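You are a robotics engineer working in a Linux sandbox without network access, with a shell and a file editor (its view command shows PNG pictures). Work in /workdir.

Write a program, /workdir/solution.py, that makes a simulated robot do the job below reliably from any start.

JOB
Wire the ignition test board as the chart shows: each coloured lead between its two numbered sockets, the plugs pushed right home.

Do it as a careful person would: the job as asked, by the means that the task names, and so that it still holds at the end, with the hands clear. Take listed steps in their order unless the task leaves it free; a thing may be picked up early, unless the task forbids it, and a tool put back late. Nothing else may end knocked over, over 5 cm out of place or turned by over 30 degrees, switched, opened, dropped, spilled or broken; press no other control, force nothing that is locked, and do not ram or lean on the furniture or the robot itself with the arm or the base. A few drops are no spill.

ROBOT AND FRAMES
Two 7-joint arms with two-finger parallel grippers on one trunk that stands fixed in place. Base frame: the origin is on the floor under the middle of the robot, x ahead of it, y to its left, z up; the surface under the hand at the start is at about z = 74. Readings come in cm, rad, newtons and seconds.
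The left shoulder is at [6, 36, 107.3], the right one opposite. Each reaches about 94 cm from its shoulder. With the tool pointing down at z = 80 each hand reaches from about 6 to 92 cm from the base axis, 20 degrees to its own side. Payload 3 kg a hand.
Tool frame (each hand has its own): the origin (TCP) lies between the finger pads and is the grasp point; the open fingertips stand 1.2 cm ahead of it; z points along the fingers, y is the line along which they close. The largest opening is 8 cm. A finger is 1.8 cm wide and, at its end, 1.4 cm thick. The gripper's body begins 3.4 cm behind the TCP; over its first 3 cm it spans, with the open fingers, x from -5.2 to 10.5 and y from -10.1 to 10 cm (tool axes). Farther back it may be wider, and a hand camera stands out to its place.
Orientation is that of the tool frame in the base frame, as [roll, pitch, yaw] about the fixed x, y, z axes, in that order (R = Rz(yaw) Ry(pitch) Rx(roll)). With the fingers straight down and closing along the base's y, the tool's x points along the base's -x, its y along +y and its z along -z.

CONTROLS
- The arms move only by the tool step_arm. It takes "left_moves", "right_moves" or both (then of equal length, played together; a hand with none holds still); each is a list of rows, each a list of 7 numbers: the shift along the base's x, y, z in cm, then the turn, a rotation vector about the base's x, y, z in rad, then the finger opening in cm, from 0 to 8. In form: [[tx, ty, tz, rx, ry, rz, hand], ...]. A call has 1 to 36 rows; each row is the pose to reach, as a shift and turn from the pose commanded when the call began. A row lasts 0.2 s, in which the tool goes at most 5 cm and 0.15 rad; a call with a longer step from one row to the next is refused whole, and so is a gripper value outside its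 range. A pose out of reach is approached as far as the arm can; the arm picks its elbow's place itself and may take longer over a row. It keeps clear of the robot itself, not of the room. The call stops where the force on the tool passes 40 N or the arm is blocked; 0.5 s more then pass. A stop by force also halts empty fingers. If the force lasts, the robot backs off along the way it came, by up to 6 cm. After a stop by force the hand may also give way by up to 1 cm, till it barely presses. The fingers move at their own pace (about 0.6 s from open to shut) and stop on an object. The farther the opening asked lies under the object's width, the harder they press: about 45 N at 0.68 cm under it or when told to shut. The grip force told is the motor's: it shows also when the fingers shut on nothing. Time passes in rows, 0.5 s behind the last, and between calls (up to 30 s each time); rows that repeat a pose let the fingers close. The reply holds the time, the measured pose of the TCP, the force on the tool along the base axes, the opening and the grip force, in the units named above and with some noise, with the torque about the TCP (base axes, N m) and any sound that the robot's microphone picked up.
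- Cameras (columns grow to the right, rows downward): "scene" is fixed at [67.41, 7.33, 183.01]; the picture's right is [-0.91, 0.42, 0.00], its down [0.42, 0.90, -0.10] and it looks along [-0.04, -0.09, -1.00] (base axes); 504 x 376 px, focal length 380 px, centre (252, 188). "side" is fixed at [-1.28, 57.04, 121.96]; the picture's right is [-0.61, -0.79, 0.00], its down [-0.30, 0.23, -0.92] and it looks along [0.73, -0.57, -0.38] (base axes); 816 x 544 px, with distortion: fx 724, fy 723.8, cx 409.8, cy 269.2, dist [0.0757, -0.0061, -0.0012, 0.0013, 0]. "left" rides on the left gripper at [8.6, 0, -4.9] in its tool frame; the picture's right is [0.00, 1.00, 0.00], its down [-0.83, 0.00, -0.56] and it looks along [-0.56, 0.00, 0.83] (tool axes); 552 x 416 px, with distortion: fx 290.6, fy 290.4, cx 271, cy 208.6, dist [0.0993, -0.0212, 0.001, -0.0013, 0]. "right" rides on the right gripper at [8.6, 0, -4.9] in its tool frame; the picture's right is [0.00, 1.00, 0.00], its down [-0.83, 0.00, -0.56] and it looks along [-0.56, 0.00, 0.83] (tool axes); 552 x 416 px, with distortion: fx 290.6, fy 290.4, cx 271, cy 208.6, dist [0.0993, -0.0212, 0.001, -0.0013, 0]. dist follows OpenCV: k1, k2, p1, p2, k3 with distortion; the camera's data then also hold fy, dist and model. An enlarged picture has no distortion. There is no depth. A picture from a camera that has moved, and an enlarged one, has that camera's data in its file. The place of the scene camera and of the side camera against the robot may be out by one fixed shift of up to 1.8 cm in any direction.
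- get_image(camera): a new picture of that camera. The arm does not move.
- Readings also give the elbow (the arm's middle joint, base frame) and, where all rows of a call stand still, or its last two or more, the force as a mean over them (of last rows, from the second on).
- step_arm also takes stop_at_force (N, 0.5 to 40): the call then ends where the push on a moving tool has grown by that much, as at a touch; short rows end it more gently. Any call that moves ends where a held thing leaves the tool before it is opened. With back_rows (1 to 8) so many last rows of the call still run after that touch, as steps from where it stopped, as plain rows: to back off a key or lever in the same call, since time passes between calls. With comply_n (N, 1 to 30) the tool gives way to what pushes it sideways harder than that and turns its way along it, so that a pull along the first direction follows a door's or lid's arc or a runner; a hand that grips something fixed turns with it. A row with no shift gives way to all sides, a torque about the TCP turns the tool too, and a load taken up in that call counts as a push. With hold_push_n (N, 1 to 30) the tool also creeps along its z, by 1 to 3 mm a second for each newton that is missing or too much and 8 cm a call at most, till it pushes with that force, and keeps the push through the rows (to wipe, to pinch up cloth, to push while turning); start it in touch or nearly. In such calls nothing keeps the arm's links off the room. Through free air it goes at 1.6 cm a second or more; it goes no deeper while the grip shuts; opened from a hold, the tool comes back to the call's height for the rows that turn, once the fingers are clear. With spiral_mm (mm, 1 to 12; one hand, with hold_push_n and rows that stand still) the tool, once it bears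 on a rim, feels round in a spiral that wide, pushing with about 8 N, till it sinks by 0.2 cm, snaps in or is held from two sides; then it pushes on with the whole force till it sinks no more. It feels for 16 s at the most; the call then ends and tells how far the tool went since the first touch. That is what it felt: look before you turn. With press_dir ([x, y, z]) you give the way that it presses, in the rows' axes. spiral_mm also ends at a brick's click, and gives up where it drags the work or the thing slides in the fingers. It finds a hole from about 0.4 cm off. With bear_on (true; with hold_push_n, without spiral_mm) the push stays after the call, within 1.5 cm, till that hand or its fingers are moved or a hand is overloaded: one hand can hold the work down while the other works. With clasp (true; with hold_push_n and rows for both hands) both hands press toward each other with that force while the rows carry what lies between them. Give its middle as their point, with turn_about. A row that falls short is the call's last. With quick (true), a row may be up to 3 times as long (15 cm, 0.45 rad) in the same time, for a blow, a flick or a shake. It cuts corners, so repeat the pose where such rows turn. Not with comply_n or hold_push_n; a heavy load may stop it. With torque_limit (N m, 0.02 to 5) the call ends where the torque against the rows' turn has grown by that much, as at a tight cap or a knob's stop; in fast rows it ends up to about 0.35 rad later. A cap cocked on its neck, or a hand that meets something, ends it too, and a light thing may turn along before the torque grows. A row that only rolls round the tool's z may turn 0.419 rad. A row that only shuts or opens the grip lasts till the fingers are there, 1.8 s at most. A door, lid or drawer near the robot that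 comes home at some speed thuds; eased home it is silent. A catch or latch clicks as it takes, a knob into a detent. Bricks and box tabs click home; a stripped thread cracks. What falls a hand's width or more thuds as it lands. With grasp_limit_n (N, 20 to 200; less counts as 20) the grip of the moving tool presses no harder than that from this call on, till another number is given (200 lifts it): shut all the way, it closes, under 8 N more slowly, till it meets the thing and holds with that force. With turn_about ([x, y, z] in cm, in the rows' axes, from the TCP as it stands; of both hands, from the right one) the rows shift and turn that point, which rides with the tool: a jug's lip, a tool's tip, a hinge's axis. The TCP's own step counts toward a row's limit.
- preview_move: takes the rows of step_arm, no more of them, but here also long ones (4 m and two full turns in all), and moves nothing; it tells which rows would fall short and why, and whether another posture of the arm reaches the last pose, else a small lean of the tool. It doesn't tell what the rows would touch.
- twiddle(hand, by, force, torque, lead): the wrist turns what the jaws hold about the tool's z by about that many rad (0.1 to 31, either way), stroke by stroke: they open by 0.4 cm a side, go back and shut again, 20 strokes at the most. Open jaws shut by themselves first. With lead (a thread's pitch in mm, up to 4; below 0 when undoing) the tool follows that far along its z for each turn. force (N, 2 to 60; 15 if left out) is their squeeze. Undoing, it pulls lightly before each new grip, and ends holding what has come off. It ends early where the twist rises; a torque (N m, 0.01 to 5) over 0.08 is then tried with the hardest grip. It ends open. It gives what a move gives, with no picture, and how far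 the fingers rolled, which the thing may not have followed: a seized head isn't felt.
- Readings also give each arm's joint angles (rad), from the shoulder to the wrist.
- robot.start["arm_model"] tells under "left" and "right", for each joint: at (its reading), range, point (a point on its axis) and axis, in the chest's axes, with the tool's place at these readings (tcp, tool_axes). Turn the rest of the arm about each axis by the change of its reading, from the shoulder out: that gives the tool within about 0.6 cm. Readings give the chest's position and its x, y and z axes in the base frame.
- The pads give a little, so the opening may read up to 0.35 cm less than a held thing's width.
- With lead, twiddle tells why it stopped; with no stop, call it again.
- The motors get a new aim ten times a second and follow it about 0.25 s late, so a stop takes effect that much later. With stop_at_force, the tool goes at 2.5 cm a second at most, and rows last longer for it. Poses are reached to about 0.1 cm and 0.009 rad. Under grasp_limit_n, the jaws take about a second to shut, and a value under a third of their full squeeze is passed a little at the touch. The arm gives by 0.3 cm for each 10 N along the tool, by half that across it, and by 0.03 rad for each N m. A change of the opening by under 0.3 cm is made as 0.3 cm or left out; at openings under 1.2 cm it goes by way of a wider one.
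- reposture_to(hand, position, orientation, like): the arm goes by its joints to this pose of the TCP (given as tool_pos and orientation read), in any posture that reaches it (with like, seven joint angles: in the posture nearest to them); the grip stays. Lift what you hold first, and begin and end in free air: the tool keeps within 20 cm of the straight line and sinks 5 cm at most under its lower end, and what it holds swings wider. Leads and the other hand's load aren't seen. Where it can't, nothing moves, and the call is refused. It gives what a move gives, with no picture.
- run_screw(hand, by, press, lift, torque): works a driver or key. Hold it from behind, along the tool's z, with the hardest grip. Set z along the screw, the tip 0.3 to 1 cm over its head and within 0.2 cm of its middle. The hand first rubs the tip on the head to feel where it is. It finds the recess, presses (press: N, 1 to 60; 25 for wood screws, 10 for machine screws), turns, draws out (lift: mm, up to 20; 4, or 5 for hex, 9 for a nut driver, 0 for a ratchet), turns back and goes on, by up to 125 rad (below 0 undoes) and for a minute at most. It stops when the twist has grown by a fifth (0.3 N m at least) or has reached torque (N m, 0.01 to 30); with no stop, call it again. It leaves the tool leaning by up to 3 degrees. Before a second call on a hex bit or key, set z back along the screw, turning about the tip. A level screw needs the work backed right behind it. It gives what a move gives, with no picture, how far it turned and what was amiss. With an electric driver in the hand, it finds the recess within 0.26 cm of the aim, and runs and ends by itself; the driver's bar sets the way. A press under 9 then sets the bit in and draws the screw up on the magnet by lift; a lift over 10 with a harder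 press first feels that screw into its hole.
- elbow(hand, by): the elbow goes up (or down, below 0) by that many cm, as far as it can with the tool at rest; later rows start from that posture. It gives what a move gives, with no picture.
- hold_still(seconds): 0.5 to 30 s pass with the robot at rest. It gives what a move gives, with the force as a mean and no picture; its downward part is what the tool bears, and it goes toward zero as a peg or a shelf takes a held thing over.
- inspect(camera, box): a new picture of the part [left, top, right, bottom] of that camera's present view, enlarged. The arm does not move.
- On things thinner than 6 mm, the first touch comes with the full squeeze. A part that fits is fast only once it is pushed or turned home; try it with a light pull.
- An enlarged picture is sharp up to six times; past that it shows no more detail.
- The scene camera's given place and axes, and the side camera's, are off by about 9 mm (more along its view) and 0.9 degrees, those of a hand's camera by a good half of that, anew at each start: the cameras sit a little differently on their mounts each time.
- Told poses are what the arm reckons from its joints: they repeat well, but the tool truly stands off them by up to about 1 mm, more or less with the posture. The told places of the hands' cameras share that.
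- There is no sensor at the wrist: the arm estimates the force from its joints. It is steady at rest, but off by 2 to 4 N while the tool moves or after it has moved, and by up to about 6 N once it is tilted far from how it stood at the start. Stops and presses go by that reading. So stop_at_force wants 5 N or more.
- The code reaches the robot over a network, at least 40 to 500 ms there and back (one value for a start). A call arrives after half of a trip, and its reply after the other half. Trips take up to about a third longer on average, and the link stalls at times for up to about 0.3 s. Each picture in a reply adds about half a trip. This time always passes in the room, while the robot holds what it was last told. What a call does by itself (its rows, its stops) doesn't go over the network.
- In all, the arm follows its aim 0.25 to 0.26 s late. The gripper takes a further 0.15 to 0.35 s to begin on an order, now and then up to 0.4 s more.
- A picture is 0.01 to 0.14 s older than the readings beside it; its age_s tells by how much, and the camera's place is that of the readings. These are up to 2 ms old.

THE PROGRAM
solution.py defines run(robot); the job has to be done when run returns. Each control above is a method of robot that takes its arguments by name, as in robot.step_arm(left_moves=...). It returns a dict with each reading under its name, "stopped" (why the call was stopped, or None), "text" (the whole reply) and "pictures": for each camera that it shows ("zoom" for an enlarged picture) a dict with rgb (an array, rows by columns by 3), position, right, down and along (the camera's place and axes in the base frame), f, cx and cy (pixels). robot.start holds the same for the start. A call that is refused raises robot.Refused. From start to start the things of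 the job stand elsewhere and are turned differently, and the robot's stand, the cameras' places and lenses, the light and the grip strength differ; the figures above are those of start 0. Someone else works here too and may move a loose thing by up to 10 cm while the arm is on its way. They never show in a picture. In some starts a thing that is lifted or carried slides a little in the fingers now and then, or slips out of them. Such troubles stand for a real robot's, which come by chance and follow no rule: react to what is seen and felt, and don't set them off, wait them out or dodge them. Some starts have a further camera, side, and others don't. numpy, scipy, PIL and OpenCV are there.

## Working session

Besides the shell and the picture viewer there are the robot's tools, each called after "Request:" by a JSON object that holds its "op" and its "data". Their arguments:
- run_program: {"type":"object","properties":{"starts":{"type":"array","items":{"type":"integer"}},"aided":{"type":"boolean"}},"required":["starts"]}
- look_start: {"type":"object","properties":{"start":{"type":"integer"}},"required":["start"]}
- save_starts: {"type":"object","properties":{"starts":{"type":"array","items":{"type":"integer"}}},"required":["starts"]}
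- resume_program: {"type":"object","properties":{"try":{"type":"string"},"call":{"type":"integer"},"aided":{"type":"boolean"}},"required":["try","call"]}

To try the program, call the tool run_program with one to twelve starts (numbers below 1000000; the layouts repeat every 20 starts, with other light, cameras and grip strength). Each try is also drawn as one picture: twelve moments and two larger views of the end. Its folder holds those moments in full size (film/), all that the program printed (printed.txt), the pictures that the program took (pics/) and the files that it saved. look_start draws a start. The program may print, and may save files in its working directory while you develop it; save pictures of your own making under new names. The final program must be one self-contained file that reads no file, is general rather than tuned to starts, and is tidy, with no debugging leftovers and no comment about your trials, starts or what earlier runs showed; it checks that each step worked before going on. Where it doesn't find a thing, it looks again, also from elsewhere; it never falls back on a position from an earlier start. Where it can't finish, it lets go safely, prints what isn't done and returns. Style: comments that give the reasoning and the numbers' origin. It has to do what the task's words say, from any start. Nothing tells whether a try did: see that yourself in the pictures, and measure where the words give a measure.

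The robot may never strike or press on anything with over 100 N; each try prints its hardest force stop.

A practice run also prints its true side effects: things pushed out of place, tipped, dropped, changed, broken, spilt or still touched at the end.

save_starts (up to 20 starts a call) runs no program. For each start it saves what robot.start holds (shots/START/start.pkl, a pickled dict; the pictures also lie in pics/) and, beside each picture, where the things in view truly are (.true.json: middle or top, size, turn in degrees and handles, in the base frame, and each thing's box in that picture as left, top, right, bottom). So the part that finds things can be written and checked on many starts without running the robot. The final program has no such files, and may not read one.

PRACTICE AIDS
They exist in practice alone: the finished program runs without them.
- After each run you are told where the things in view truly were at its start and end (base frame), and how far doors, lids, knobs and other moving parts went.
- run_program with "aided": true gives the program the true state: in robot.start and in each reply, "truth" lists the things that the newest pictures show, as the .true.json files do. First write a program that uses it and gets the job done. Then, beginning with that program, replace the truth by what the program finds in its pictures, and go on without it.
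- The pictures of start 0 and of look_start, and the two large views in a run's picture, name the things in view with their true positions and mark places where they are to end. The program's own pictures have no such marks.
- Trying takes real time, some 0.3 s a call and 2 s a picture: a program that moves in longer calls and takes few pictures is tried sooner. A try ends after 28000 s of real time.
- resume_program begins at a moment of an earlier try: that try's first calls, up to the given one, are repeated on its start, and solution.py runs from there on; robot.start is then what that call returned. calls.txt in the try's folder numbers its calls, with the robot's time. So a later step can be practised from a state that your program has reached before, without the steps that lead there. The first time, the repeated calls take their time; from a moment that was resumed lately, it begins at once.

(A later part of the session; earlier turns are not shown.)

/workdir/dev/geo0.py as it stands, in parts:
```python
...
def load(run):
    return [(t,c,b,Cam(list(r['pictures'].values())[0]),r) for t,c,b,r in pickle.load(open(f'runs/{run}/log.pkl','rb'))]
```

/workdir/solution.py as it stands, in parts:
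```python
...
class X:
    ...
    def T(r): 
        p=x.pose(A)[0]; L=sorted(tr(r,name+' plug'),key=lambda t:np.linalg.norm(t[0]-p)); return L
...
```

```bash
cd /workdir && python3 - <<'E'
import json,glob,numpy as np
for i in range(20):
    seen={}
    for f in sorted(glob.glob(f'shots/{i}/pics/*.true.json')):
        d=json.load(open(f)); d=d if isinstance(d,list) else d.get('things',d)
        for t in d:
            if 'plug' in t['name']: seen[(t['name'][:2],)+tuple(t['centre'][:2])]=t['centre'][2]
    o=''
    for c in ('re','bl','wh','ye','gr'):
        L=sorted(k[1:] for k in seen if k[0]==c); o+=c+' '+' '.join(f'{x:.0f},{y:.0f}' for x,y in L)+' | '
    print(i,o,set(seen.values()))
E
```

```text
0 re 53,21 58,20 | bl 67,21 72,23 | wh 78,23 84,24 | ye 56,-32 61,-31 | gr 68,-32 73,-33 |  {74.6}
1 re 31,20 36,21 | bl 39,26 44,24 | wh 55,24 60,24 | ye 30,-31 35,-32 | gr 42,-32 47,-34 |  {74.6}
2 re 43,19 48,19 | bl 54,20 59,20 | wh 64,21 69,18 | ye 42,-36 46,-37 | gr 51,-32 56,-32 |  {74.6}
3 re 33,17 38,15 | bl 49,13 54,14 | wh 58,18 63,16 | ye 33,-39 38,-40 | gr 48,-41 53,-43 |  {74.6}
4 re 52,14 56,17 | bl 63,19 68,19 | wh 72,21 77,19 | ye 50,-36 55,-37 | gr 62,-35 67,-36 |  {74.6}
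5 re 39,34 45,34 | bl 49,36 54,35 | wh 60,33 64,34 | ye 39,-19 44,-20 | gr 51,-21 56,-22 |  {74.6}
6 re 43,30 47,32 | bl 53,30 58,31 | wh 64,28 70,28 | ye 42,-25 47,-24 | gr 52,-26 57,-26 |  {74.6}
7 re 32,32 36,34 | bl 43,31 48,34 | wh 56,33 61,32 | ye 31,-20 36,-20 | gr 43,-22 48,-22 |  {74.6}
8 re 30,13 35,14 | bl 42,10 48,10 | wh 49,18 54,17 | ye 29,-42 34,-41 | gr 42,-40 46,-38 |  {74.6}
9 re 43,21 48,22 | bl 54,23 59,21 | wh 66,26 70,27 | ye 44,-30 49,-28 | gr 58,-31 63,-32 |  {74.6}
10 re 42,14 47,15 | bl 52,14 56,18 | wh 61,17 66,16 | ye 40,-43 45,-41 | gr 49,-43 54,-41 |  {74.6}
11 re 36,25 40,23 | bl 45,24 50,24 | wh 59,23 64,23 | ye 35,-32 40,-34 | gr 49,-29 54,-28 |  {74.6}
12 re 30,22 35,20 | bl 40,20 45,19 | wh 54,17 59,18 | ye 30,-35 34,-33 | gr 43,-33 48,-33 |  {74.6}
13 re 38,18 43,18 | bl 48,17 53,18 | wh 60,18 65,17 | ye 34,-34 39,-32 | gr 44,-34 49,-36 |  {74.6}
14 re 30,29 34,27 | bl 42,25 46,28 | wh 51,27 56,28 | ye 30,-26 35,-28 | gr 42,-25 47,-24 |  {74.6}
15 re 36,11 41,12 | bl 49,13 54,11 | wh 59,13 64,12 | ye 36,-43 41,-42 | gr 46,-39 51,-38 |  {74.6}
16 re 38,31 42,29 | bl 50,27 54,28 | wh 62,29 67,28 | ye 34,-26 39,-26 | gr 45,-27 50,-27 |  {74.6}
17 re 29,19 34,18 | bl 41,18 46,18 | wh 52,21 56,19 | ye 31,-34 36,-36 | gr 41,-37 46,-37 |  {74.6}
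18 re 46,18 51,19 | bl 54,21 59,22 | wh 64,16 69,18 | ye 47,-35 51,-38 | gr 58,-32 63,-33 |  {74.6}
19 re 33,13 38,13 | bl 45,14 50,13 | wh 61,15 66,13 | ye 35,-43 40,-41 | gr 46,-38 51,-40 |  {74.6}
```

```bash
mkdir -p /workdir/src && cd /workdir && cat > src/a_base.py <<'E'
"""Wires the ignition test board as its chart shows."""
import itertools

import cv2
import numpy as np
from scipy.optimize import least_squares, linear_sum_assignment
from scipy.spatial.transform import Rotation

UP = np.array([0.0, 0.0, 1.0])


class Trouble(Exception):
    """A step did not work; the caller decides whether to try again."""


# ---------------------------------------------------------------- geometry

def turn(axis, degrees):
    return Rotation.from_euler(axis, degrees, degrees=True).as_matrix()


def tool_axes(yaw, lean=0.0):
    """Axes of a tool whose camera looks along the heading `yaw` (degrees).

    With lean 0 the fingers point straight down. A positive lean swings them
    toward the heading and lowers the camera, a negative one raises it.
    """
    return turn("z", yaw) @ turn("y", -lean) @ np.diag([-1.0, 1.0, -1.0])


def unit(v):
    v = np.asarray(v, float)
    return v / np.maximum(np.linalg.norm(v, axis=-1, keepdims=True), 1e-9)


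def dot(a, b):
    return np.sum(a * b, axis=-1)


def heading(v):
    return np.degrees(np.arctan2(v[1], v[0]))


def level(degrees):
    """Horizontal unit vector with that heading."""
    return turn("z", degrees)[:, 0]


class Frame:
    """A place and three axes, given in the base frame."""

    def __init__(self, origin, axes):
        self.origin = np.array(origin, float)
        self.axes = np.array(axes, float)

    def to_base(self, points):
        return np.asarray(points, float) @ self.axes.T + self.origin

    def to_local(self, points):
        return (np.asarray(points, float) - self.origin) @ self.axes

    def shifted(self, by):
        return Frame(self.origin + by, self.axes)

    @staticmethod
    def placing(local_point, at, axes):
        """The frame with these axes that has its point `local_point` at `at`."""
        return Frame(np.asarray(at, float) - axes @ np.asarray(local_point, float), axes)


def grid(xs, ys, z=0.0):
    """Points of a plane as an array of len(xs) rows and len(ys) columns."""
    x, y = np.meshgrid(xs, ys, indexing="ij")
    return np.stack([x, y, np.full(x.shape, z)], axis=-1)


def disc(outer, inner=-1.0):
    """Structuring element: a disc or a ring, radii in pixels."""
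    reach = np.arange(-int(outer), int(outer) + 1)
    r = np.hypot(*np.meshgrid(reach, reach))
    return ((r <= outer) & (r > inner)).astype(np.uint8)


def corners(low, high):
    return np.array(list(itertools.product(*zip(low, high))), float)


# ---------------------------------------------------------------- pictures

class View:
    """A hand camera's picture, with the error of the camera's mount taken out."""

    def __init__(self, picture, hand):
        self.rgb = picture["rgb"].astype(np.float32)
        told = np.array([picture["right"], picture["down"], picture["along"]], float).T
        self.told = Frame(picture["position"], Rotation.from_matrix(told).as_matrix())
        self.focal = np.array([picture["f"], picture.get("fy", picture["f"])])
        self.centre = np.array([picture["cx"], picture["cy"]])
        self.dist = np.array(picture.get("dist", np.zeros(5)), float)
        self.hand, self.tool, self.opening = hand, hand.pose, hand.width
        self.correct(hand.mount_error)

    def correct(self, error):
        self.camera = Frame(self.told.to_base(error[:3]),
                            self.told.axes @ Rotation.from_rotvec(error[3:]).as_matrix())

    def project(self, points):
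        """Pixels of base-frame points; far outside the picture for those not in view."""
        q = self.camera.to_local(points)
        depth = np.maximum(q[..., 2], 1e-6)
        x, y = q[..., 0] / depth, q[..., 1] / depth
        r2 = np.minimum(x * x + y * y, 2.5)  # the lens polynomial folds back farther out
        k1, k2, p1, p2, k3 = self.dist
        radial = 1 + r2 * (k1 + r2 * (k2 + r2 * k3))
        bent = np.stack([x * radial + 2 * p1 * x * y + p2 * (r2 + 2 * x * x),
                         y * radial + 2 * p2 * x * y + p1 * (r2 + 2 * y * y)], axis=-1)
        return np.where(r2[..., None] < 2.5, bent * self.focal + self.centre, -1e4)

    def sample(self, image, points):
        """Values of `image` (laid out like the picture) at these points; NaN outside."""
        pixels = self.project(points).astype(np.float32)
        flat = pixels.reshape(-1, 2)
        padded = np.pad(flat, ((0, -len(flat) % 256), (0, 0))).reshape(-1, 256, 2)
        values = cv2.remap(image, padded, None, cv2.INTER_LINEAR, borderValue=(np.nan,) * 4)
        return values.reshape(-1, *image.shape[2:])[:len(flat)].reshape(
            pixels.shape[:-1] + image.shape[2:])

    def without_fingers(self, image):
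        """A copy of `image` with NaN where the camera's own fingers are."""
        hidden = np.zeros(image.shape[:2], np.uint8)
        for side in (-1, 1):
            inner = self.opening / 2 - 0.2
            finger = np.vstack([corners((-1.1, inner, 1.4), (1.1, inner + 1.9, -0.7)),
                                corners((-1.4, inner, -2.2), (1.4, inner + 3.1, -3.4))])
            pixels = self.project(self.tool.to_base(finger * (1, side, 1)))
            pixels = pixels[pixels[:, 0] > -1e3].astype(np.int32)
            cv2.fillConvexPoly(hidden, cv2.convexHull(pixels), 1)
        result = image.copy()
        result[hidden > 0] = np.nan
        return result

    def grey(self):
        return self.without_fingers(self.rgb.mean(axis=2))


# ---------------------------------------------------------------- the robot

ROW_SHIFT = 4.5     # cm a row; the robot allows 5
ROW_TURN = 0.135    # rad a row; the robot allows 0.15
MAX_ROWS = 36


class Hand:
    """One arm with its gripper and camera. `side` is 1 for the left, -1 for the right."""

    def __init__(self, robot, name, side):
        self.robot, self.name, self.side = robot, name, side
        self.reading = robot.start
        self.opening = min(8.0, self.width)
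        self.mount_error = np.zeros(6)
        self.other = None
        self.view = View(robot.start["pictures"][name], self)

    @property
    def pose(self):
        return Frame(self.reading[self.name + "_tool_pos"],
                     Rotation.from_euler("xyz", self.reading[self.name + "_orientation"]).as_matrix())

    @property
    def width(self):
        return self.reading[self.name + "_width"]

    @property
    def force(self):
        return np.array(self.reading[self.name + "_contact_force"])

    def call(self, control, **arguments):
        self.reading = self.other.reading = control(**arguments)
        return self.reading

    def path(self, targets, speed):
        """Poses, one a row, along straight lines through the targets."""
        poses, last = [], self.pose
        for target in targets:
            shift = target.origin - last.origin
            spin = Rotation.from_matrix(target.axes @ last.axes.T).as_rotvec()
            count = max(1, int(np.ceil(max(np.linalg.norm(shift) / speed,
                                           np.linalg.norm(spin) / ROW_TURN))))
            poses += [Frame(last.origin + shift * k / count,
                            Rotation.from_rotvec(spin * k / count).as_matrix() @ last.axes)
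                      for k in range(1, count + 1)]
            last = target
        return poses

    def rows(self, poses):
        start = self.pose
        return [[*map(float, pose.origin - start.origin),
                 *map(float, Rotation.from_matrix(pose.axes @ start.axes.T).as_rotvec()),
                 float(self.opening)] for pose in poses]

    def move(self, *targets, opening=None, speed=ROW_SHIFT):
        """Goes through the targets in free air; raises Trouble if it does not get there."""
        if opening is not None:
            self.opening = opening
        poses = self.path(targets, speed)
        while poses:
            rows = self.rows(poses[:MAX_ROWS])
            # A row's turn is a rotation vector, which flips over at half a turn.
            rows = rows[:1] + list(itertools.takewhile(
                lambda row: np.linalg.norm(row[3:6]) < 2.9, rows[1:]))
            reply = self.call(self.robot.step_arm, **{self.name + "_moves": rows})
            goal, poses = poses[len(rows) - 1], poses[len(rows):]
            if reply["stopped"]:
                raise Trouble(f"{self.name} hand: {reply['stopped']}")
            if "out of reach" in reply["text"] and self.distance_to(goal) > 0.5:
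                raise Trouble(f"the {self.name} hand cannot reach {np.round(goal.origin)}")
            if poses:
                poses = self.path(poses[:1], ROW_SHIFT) + poses[1:]

    def distance_to(self, target):
        """How far the hand is from a pose; a turn counts as its arc at 5 cm."""
        spin = Rotation.from_matrix(target.axes @ self.pose.axes.T).magnitude()
        return max(np.linalg.norm(target.origin - self.pose.origin), 5 * spin)

    def settle(self, target, within=0.05):
        """A move ends some 0.1 cm off; repeating it takes that out."""
        for _ in range(2):
            if self.distance_to(target) > within:
                self.move(target)

    def grip(self, opening):
        self.opening = opening
        still = [0.0] * 6 + [float(opening)]
        self.call(self.robot.step_arm, **{self.name + "_moves": [still, still]})
        return self.width

    def feel(self, target, force, step=0.25):
        """Moves slowly toward the target; True if that force stopped it on the way."""
        rows = self.rows(self.path([target], step)[:MAX_ROWS])
        reply = self.call(self.robot.step_arm, stop_at_force=force,
                          **{self.name + "_moves": rows})
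        return bool(reply["stopped"])

    def look(self):
        picture = self.robot.get_image(camera=self.name)["pictures"][self.name]
        self.view = View(picture, self)
        return self.view

    def zoom(self, point, span):
        """An enlarged picture that is `span` cm high at that point."""
        last = self.view
        last.correct(self.mount_error)
        point = last.tool.to_base(self.pose.to_local(point))  # the camera rides with the tool
        size = np.array(last.rgb.shape[1::-1], float)
        scale = span * last.focal[1] / last.camera.to_local(point)[2] / size[1]
        half = size * np.clip(scale, 1 / 6, 0.9) / 2
        middle = np.clip(last.project(point), half, size - half - 1)
        box = [int(v) for v in (*(middle - half), *(middle + half))]
        return View(self.robot.inspect(camera=self.name, box=box)["pictures"]["zoom"], self)

    def home(self):
        """In front of its own shoulder, clear of the bench and of the other arm."""
        return Frame((38, 40 * self.side, 104), tool_axes(0))

E
cat > src/b_survey.py <<'E'

# ---------------------------------------------------------------- the board

# The board's make, measured in pictures. Its frame has the origin in the mouth of
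# socket 9, x toward the chart and y to the left.
SOCKETS = {1: (8, 16.2), 2: (8, 12.8), 3: (8, 9.4), 4: (9.8, -1.7), 5: (8, -13.2),
           6: (0, 14.5), 7: (0, 11.1), 8: (0, 3.4), 9: (0, 0), 10: (0, -3.4),
           11: (0, -6.8), 12: (0, -13.2)}
HOLES = np.array([(*xy, 0.0) for xy in SOCKETS.values()])
SOCKET_HEIGHT = 3.9                         # above the bench
PLATE = ((-3.0, -18.4), (17.8, 18.8))       # low and high corner
BLOCK = ((-2.7, -1.7), (1.3, 1.7))          # the cream block round each hole


def rough_board(view, bench_z):
    """The board's frame to about a centimetre, from the pattern of cream blocks."""
    step = 0.3
    xs, ys = np.arange(15, 90, step), np.arange(-55, 55, step)
    plan = view.sample(view.grey(), grid(xs, ys, bench_z + SOCKET_HEIGHT))
    plan = np.nan_to_num(plan, nan=np.nanmedian(plan))
    reach = np.arange(-24, 24, step)
    middle = np.array([4.0, 0.0, 0.0])
    best = (0.0, None)
    for yaw in range(-45, 46, 2):
        local = (grid(reach, reach) @ turn("z", yaw) + middle)[..., :2]
        plate = np.all((local > PLATE[0]) & (local < (12, PLATE[1][1])), axis=-1)
        beside = local[..., None, :] - HOLES[:, :2]
        cream = np.all((beside > BLOCK[0]) & (beside < BLOCK[1]), axis=-1).any(axis=-1)
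        pattern = ((cream - cream[plate].mean()) * plate).astype(np.float32)
        # Normalised by the picture's spread over the plate alone.
        total, mean, square = (cv2.filter2D(image, -1, kernel) for image, kernel in (
            (plan, pattern), (plan, plate / plate.sum()), (plan * plan, plate / plate.sum())))
        match = total / np.sqrt(np.maximum(square - mean * mean, 100)
                                * plate.sum() * np.sum(pattern ** 2))
        i, j = np.unravel_index(match.argmax(), match.shape)
        if match[i, j] > best[0]:
            best = (match[i, j], Frame.placing(middle, (xs[i], ys[j], bench_z + SOCKET_HEIGHT),
                                               turn("z", yaw)))
    note("rough", best[0])
    return best[1] if best[0] > 0.55 else None


def spot_contrast(plan, step, radius):
    """How much darker a full disc is than the whole ring round it, from 0 to 1.

    Strokes of print are too thin to fill the disc, or they cross the ring.
    """
    plan = np.nan_to_num(plan, nan=0.0)
    inside = cv2.dilate(plan, disc(0.45 * radius / step))
    ring = cv2.erode(plan, disc(2.0 * radius / step, 1.6 * radius / step))
    return np.maximum(ring - inside, 0) / np.maximum(ring, 30)


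def hole_middle(view, guess, search):
    """Middle of the socket hole near `guess`, in that level plane, or None."""
    step = 0.025
    reach = np.arange(-search - 0.7, search + 0.7, step)
    points = guess + grid(reach, reach)
    plan = view.sample(view.grey(), points)
    contrast = spot_contrast(cv2.GaussianBlur(plan, (0, 0), 1), step, 0.33)
    away = np.linalg.norm(points - guess, axis=-1)
    contrast[away > search] = 0
    if contrast.max() < 0.15:
        return None
    middle = points[contrast > 0.7 * contrast.max()].mean(axis=0)
    for _ in range(3):
        away = np.linalg.norm(points - middle, axis=-1)
        cream = np.nanmedian(plan[(away > 0.5) & (away < 0.65)])
        inside = np.nanmedian(plan[away < 0.2])
        # Saturating early keeps glints on the metal rim from pulling the middle aside.
        dark = np.nan_to_num(np.clip(2 * (cream - plan) / (cream - inside) - 0.4, 0, 1))
        dark *= away < 0.5
        if not dark.any():
            return None
        middle = np.average(points.reshape(-1, 3), axis=0, weights=dark.ravel())
    return middle


def see_holes(view, board):
    """(socket index, pixel) of the holes in a picture, the board being known roughly."""
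    step, search = 0.06, 2.5
    xs, ys = np.arange(-4, 14, step), np.arange(-18, 21, step)
    plan = view.sample(view.grey(), board.to_base(grid(xs, ys)))
    contrast = cv2.dilate(spot_contrast(plan, step, 0.33), disc(0.4 / step))
    # One shift has to explain all the holes, so that none is taken for its neighbour.
    n = int(search / step)
    cells = np.round((HOLES[:, :2] - (xs[0], ys[0])) / step).astype(int)
    votes = sum(contrast[i - n:i + n + 1, j - n:j + n + 1] for i, j in cells)
    votes = cv2.GaussianBlur(votes, (0, 0), 0.2 / step)
    shift = (np.array(np.unravel_index(votes.argmax(), votes.shape)) - n) * step
    middles = [hole_middle(view, board.to_base(hole + (*shift, 0)), 0.7) for hole in HOLES]
    return [(index, view.project(middle)) for index, middle in enumerate(middles)
            if middle is not None]


def adjust(board, sightings, hands):
    """Fits the board's frame and both camera mounts to all sightings of the holes."""
    def unpack(x):
        for hand, error in zip(hands, x[4:].reshape(-1, 6)):
            hand.mount_error = error.copy()
        return Frame(x[:3], turn("z", x[3]))

    def misses(x):
        holes = unpack(x).to_base(HOLES)
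        parts = []
        for view, seen in sightings:
            view.correct(view.hand.mount_error)
            indices, pixels = zip(*seen)
            parts.append((view.project(holes[list(indices)]) - pixels).ravel())
        # The task gives the mounts' error as about 0.5 cm and 0.5 degrees.
        prior = x[4:] / np.tile([0.5] * 3 + [0.009] * 3, len(hands))
        return np.concatenate(parts + [0.3 * prior])

    first = np.concatenate([board.origin, [heading(board.axes[:, 0])]]
                           + [hand.mount_error for hand in hands])
    fit = least_squares(misses, first, loss="soft_l1", f_scale=0.5, x_scale="jac")
    return unpack(fit.x), np.sqrt(np.mean(np.minimum(fit.fun ** 2, 4)))


# Tool place over the board (x, y toward the hand's own side, z), yaw and lean of the
# pictures that calibrate a camera. Only wide turns about two axes tell the mount's
# offset from the board's place.
CALIBRATION_POSES = [((4, 0, 20), 0, -28), ((3, 7, 13), 0, 10), ((5, -3, 14), 55, 0),
                     ((5, 4, 16), -60, -10), ((6, 12, 14), -105, 0)]


def survey_board(hands):
    """Finds the board, and calibrates both hand cameras on its holes."""
    bench_z = 74.0  # as the task states; the fit below refines it
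    board = None
    for y, lean in ((0, -10), (15, -20), (-15, -20), (0, 5)):
        hands[0].move(Frame((36, y, 108), tool_axes(0, lean)), opening=8)
        board = rough_board(hands[0].look(), bench_z)
        if board is not None:
            break
    if board is None:
        raise Trouble("the board is not to be seen")

    sightings = []
    for nudge in (0, 3):
        for hand in hands:
            for (x, y, z), yaw, lean in CALIBRATION_POSES:
                pose = Frame(board.to_base((x, (y + nudge) * hand.side, z + nudge)),
                             tool_axes(yaw * hand.side, lean))
                hand.move(pose, pose)
                view = hand.look()
                seen = see_holes(view, board)
                note("holes", len(seen))
                if len(seen) >= 3:
                    sightings.append((view, seen))
                if len(sightings) == 1:
                    board, _ = adjust(board, sightings, hands)
            hand.move(hand.home())
        counts = [sum(view.hand is hand for view, _ in sightings) for hand in hands]
        if min(counts) >= 4:
            board, error = adjust(board, sightings, hands)
            note("board", board.origin, heading(board.axes[:, 0]), error,
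                 [hand.mount_error for hand in hands])
            if error < 1.0:
                return board
    raise Trouble("the board's sockets could not be made out")

E
cat > dev/hook.py <<'E'

# ---- development only: records every reply, sends prints to a file
import sys as _sys, pickle as _pickle, time as _time, traceback as _tb, os as _os
np.set_printoptions(precision=3, suppress=True, linewidth=170)
class _Rec:
    def __init__(s, robot):
        s._r = robot; s.start = robot.start; s.Refused = robot.Refused; s.n = 0; s.f = open('rec.pkl', 'wb'); s.t = 0; s.truth = robot.start.get('truth')
        s.put('start', {}, robot.start)
    def put(s, name, kw, r):
        r = dict(r)
        if 'pictures' in r: r['pictures'] = {c: {k: v for k, v in p.items() if k != 'rgb'} for c, p in r['pictures'].items()}
        _pickle.dump((s.n, name, kw, r), s.f); s.f.flush()
    def __getattr__(s, name):
        def f(**kw):
            r = getattr(s._r, name)(**kw); s.n += 1; s.put(name, kw, r); s.t = r.get('t', s.t)
            if r.get('pictures'): s.truth = r.get('truth')
            return r
        return f
REC = None
def note(*a):
    print(f'[{REC.n} {REC.t:.0f}s]' if REC else '', *[round(float(v), 3) if isinstance(v, (float, np.floating)) else v for v in a])
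def true_plugs(colour):
    return [(t['centre'], t['tilt']) for t in (REC.truth or []) if t['name'] == colour + ' plug'] if REC else []
_run = run
def run(robot):
    global REC
    out = _sys.stdout; _sys.stdout = open('my.txt', 'w', buffering=1); REC = _Rec(robot); t0 = _time.process_time()
    try: _run(REC)
    except Exception:
        _tb.print_exc(file=_sys.stdout); print('CRASH', _tb.format_exc()[-300:], file=out)
    print('cpu', round(_time.process_time() - t0, 1)); _sys.stdout = out
E
cat > dev/build.sh <<'E'
#!/bin/sh
# usage: build.sh [extra files]  -> solution.py with the development hook
cd /workdir && cat src/*.py "$@" dev/hook.py > solution.py && python3 -m py_compile solution.py
E
chmod +x dev/build.sh
cat > dev/replay.py <<'E'
"""Offline access to a recorded run."""
import pickle, glob, cv2, numpy as np, types, os
np.set_printoptions(precision=3, suppress=True, linewidth=170)
def module(*extra):
    m = types.ModuleType('sol'); src = ''.join(open(f).read() for f in sorted(glob.glob('/workdir/src/*.py')) + list(extra))
    open('/tmp/sol_%d.py'%os.getpid(), 'w').write(src)
    exec(compile(src, '/tmp/sol_%d.py'%os.getpid(), 'exec'), m.__dict__)
    m.note = lambda *a: print(*[round(float(v), 3) if isinstance(v, (float, np.floating)) else v for v in a]); m.true_plugs = lambda c: []
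    return m
def records(run):
    out = []
    with open(f'/workdir/runs/{run}/rec.pkl', 'rb') as f:
        while True:
            try: out.append(pickle.load(f))
            except Exception: return out
def with_rgb(run, rec):
    n, name, kw, r = rec; r = dict(r)
    if r.get('pictures'):
        r['pictures'] = {c: dict(p, rgb=cv2.imread(f'/workdir/runs/{run}/pics/{n:03d}_{c}.png')[..., ::-1].copy()) for c, p in r['pictures'].items()}
    return r
class End(BaseException): pass
class Replay:
    class Refused(Exception): pass
    def __init__(s, run):
        s.run = run; s.recs = records(run); s.start = with_rgb(run, s.recs[0]); s.n = 0; s.truth = None
    def __getattr__(s, name):
        def f(**kw):
            s.n += 1
            if s.n >= len(s.recs) or s.recs[s.n][1] != name: raise End(f'{s.n} {name}')
            r = with_rgb(s.run, s.recs[s.n])
            if r.get('pictures'): s.truth = r.get('truth')
            return r
        return f
def view_at(m, run, recs, n, errors):
    """The View of call n, as the program would have built it."""
    _, name, kw, r = recs[n]; r = with_rgb(run, recs[n]); h = kw['camera']
    last = next(x[3] for x in recs[n::-1] if 'left_tool_pos' in x[3])
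    hand = m.Hand.__new__(m.Hand); hand.name = h; hand.side = 1 if h == 'left' else -1; hand.reading = last; hand.mount_error = np.array(errors[h])
    v = m.View(list(r['pictures'].values())[0], hand); v.truth = r.get('truth'); v.reading = last
    return v
E
cat > dev/x1.py <<'E'

def run(robot):
    hands = [Hand(robot, "left", 1), Hand(robot, "right", -1)]
    hands[0].other, hands[1].other = hands[1], hands[0]
    for hand in hands:
        hand.move(hand.pose.shifted((-5, 0, 0)), hand.home())
    board = survey_board(hands)
    import pickle; pickle.dump((board.origin, board.axes, {h.name: h.mount_error for h in hands}), open('cal.pkl', 'wb'))
    h = hands[1]
    h.move(Frame(board.to_base((6, 0, 17)), tool_axes(0, 30))); v = h.look(); note('chart')
    h.zoom(board.to_base((27, 0, 14)), 24); h.zoom(board.to_base((27, 0, 14)), 8)
    h.move(h.home())
    for h in hands:
        for (x, y, z), yaw in (((9, 38, 21), 0), ((12, 27, 17), 0)):
            h.move(Frame(board.to_base((x, y * h.side, z)), tool_axes(yaw, -15))); h.look(); note('scan')
        h.move(h.home())
E
dev/build.sh dev/x1.py && python3 - <<'E'
import sys,time; sys.path.insert(0,'dev')
from replay import *
import geo0
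m=module()
L=geo0.load('003_start2')
class H: 
    mount_error=np.zeros(6); width=8
for i in (6,12,21):
    p=list(L[i][4]['pictures'].values())[0]; h=H(); R=np.array([p['right'],p['down'],p['along']]).T@np.array([[0,1,0],[-.83,0,-.56],[-.56,0,.83]]); h.pose=m.Frame(np.array(p['position'])-R@[8.6,0,-4.9],R)
    v=m.View(p,h); t=time.time(); b=m.rough_board(v,74); print(b.origin,m.heading(b.axes[:,0]),time.time()-t); t=time.time()
    s=m.see_holes(v,b); print(len(s),time.time()-t)
E
```

```text
rough 0.659
[41.605 -8.109 77.9  ] 3.0000000000000004 5.338791608810425
12 0.35224246978759766
rough 0.691
[41.305 -7.509 77.9  ] 3.0000000000000004 5.127585172653198
12 0.3206210136413574
rough 0.679
[41.305 -7.209 77.9  ] 3.0000000000000004 5.097522020339966
12 0.2962658405303955
```

```bash
cd /workdir && sed -i 's/    step = 0.3$/    step = 0.4/; s/range(-45, 46, 2)/range(-45, 46, 3)/; s/best\[0\] > 0.55/best[0] > 0.45/' src/b_survey.py && dev/build.sh dev/x1.py
```

```text
(no output)
```

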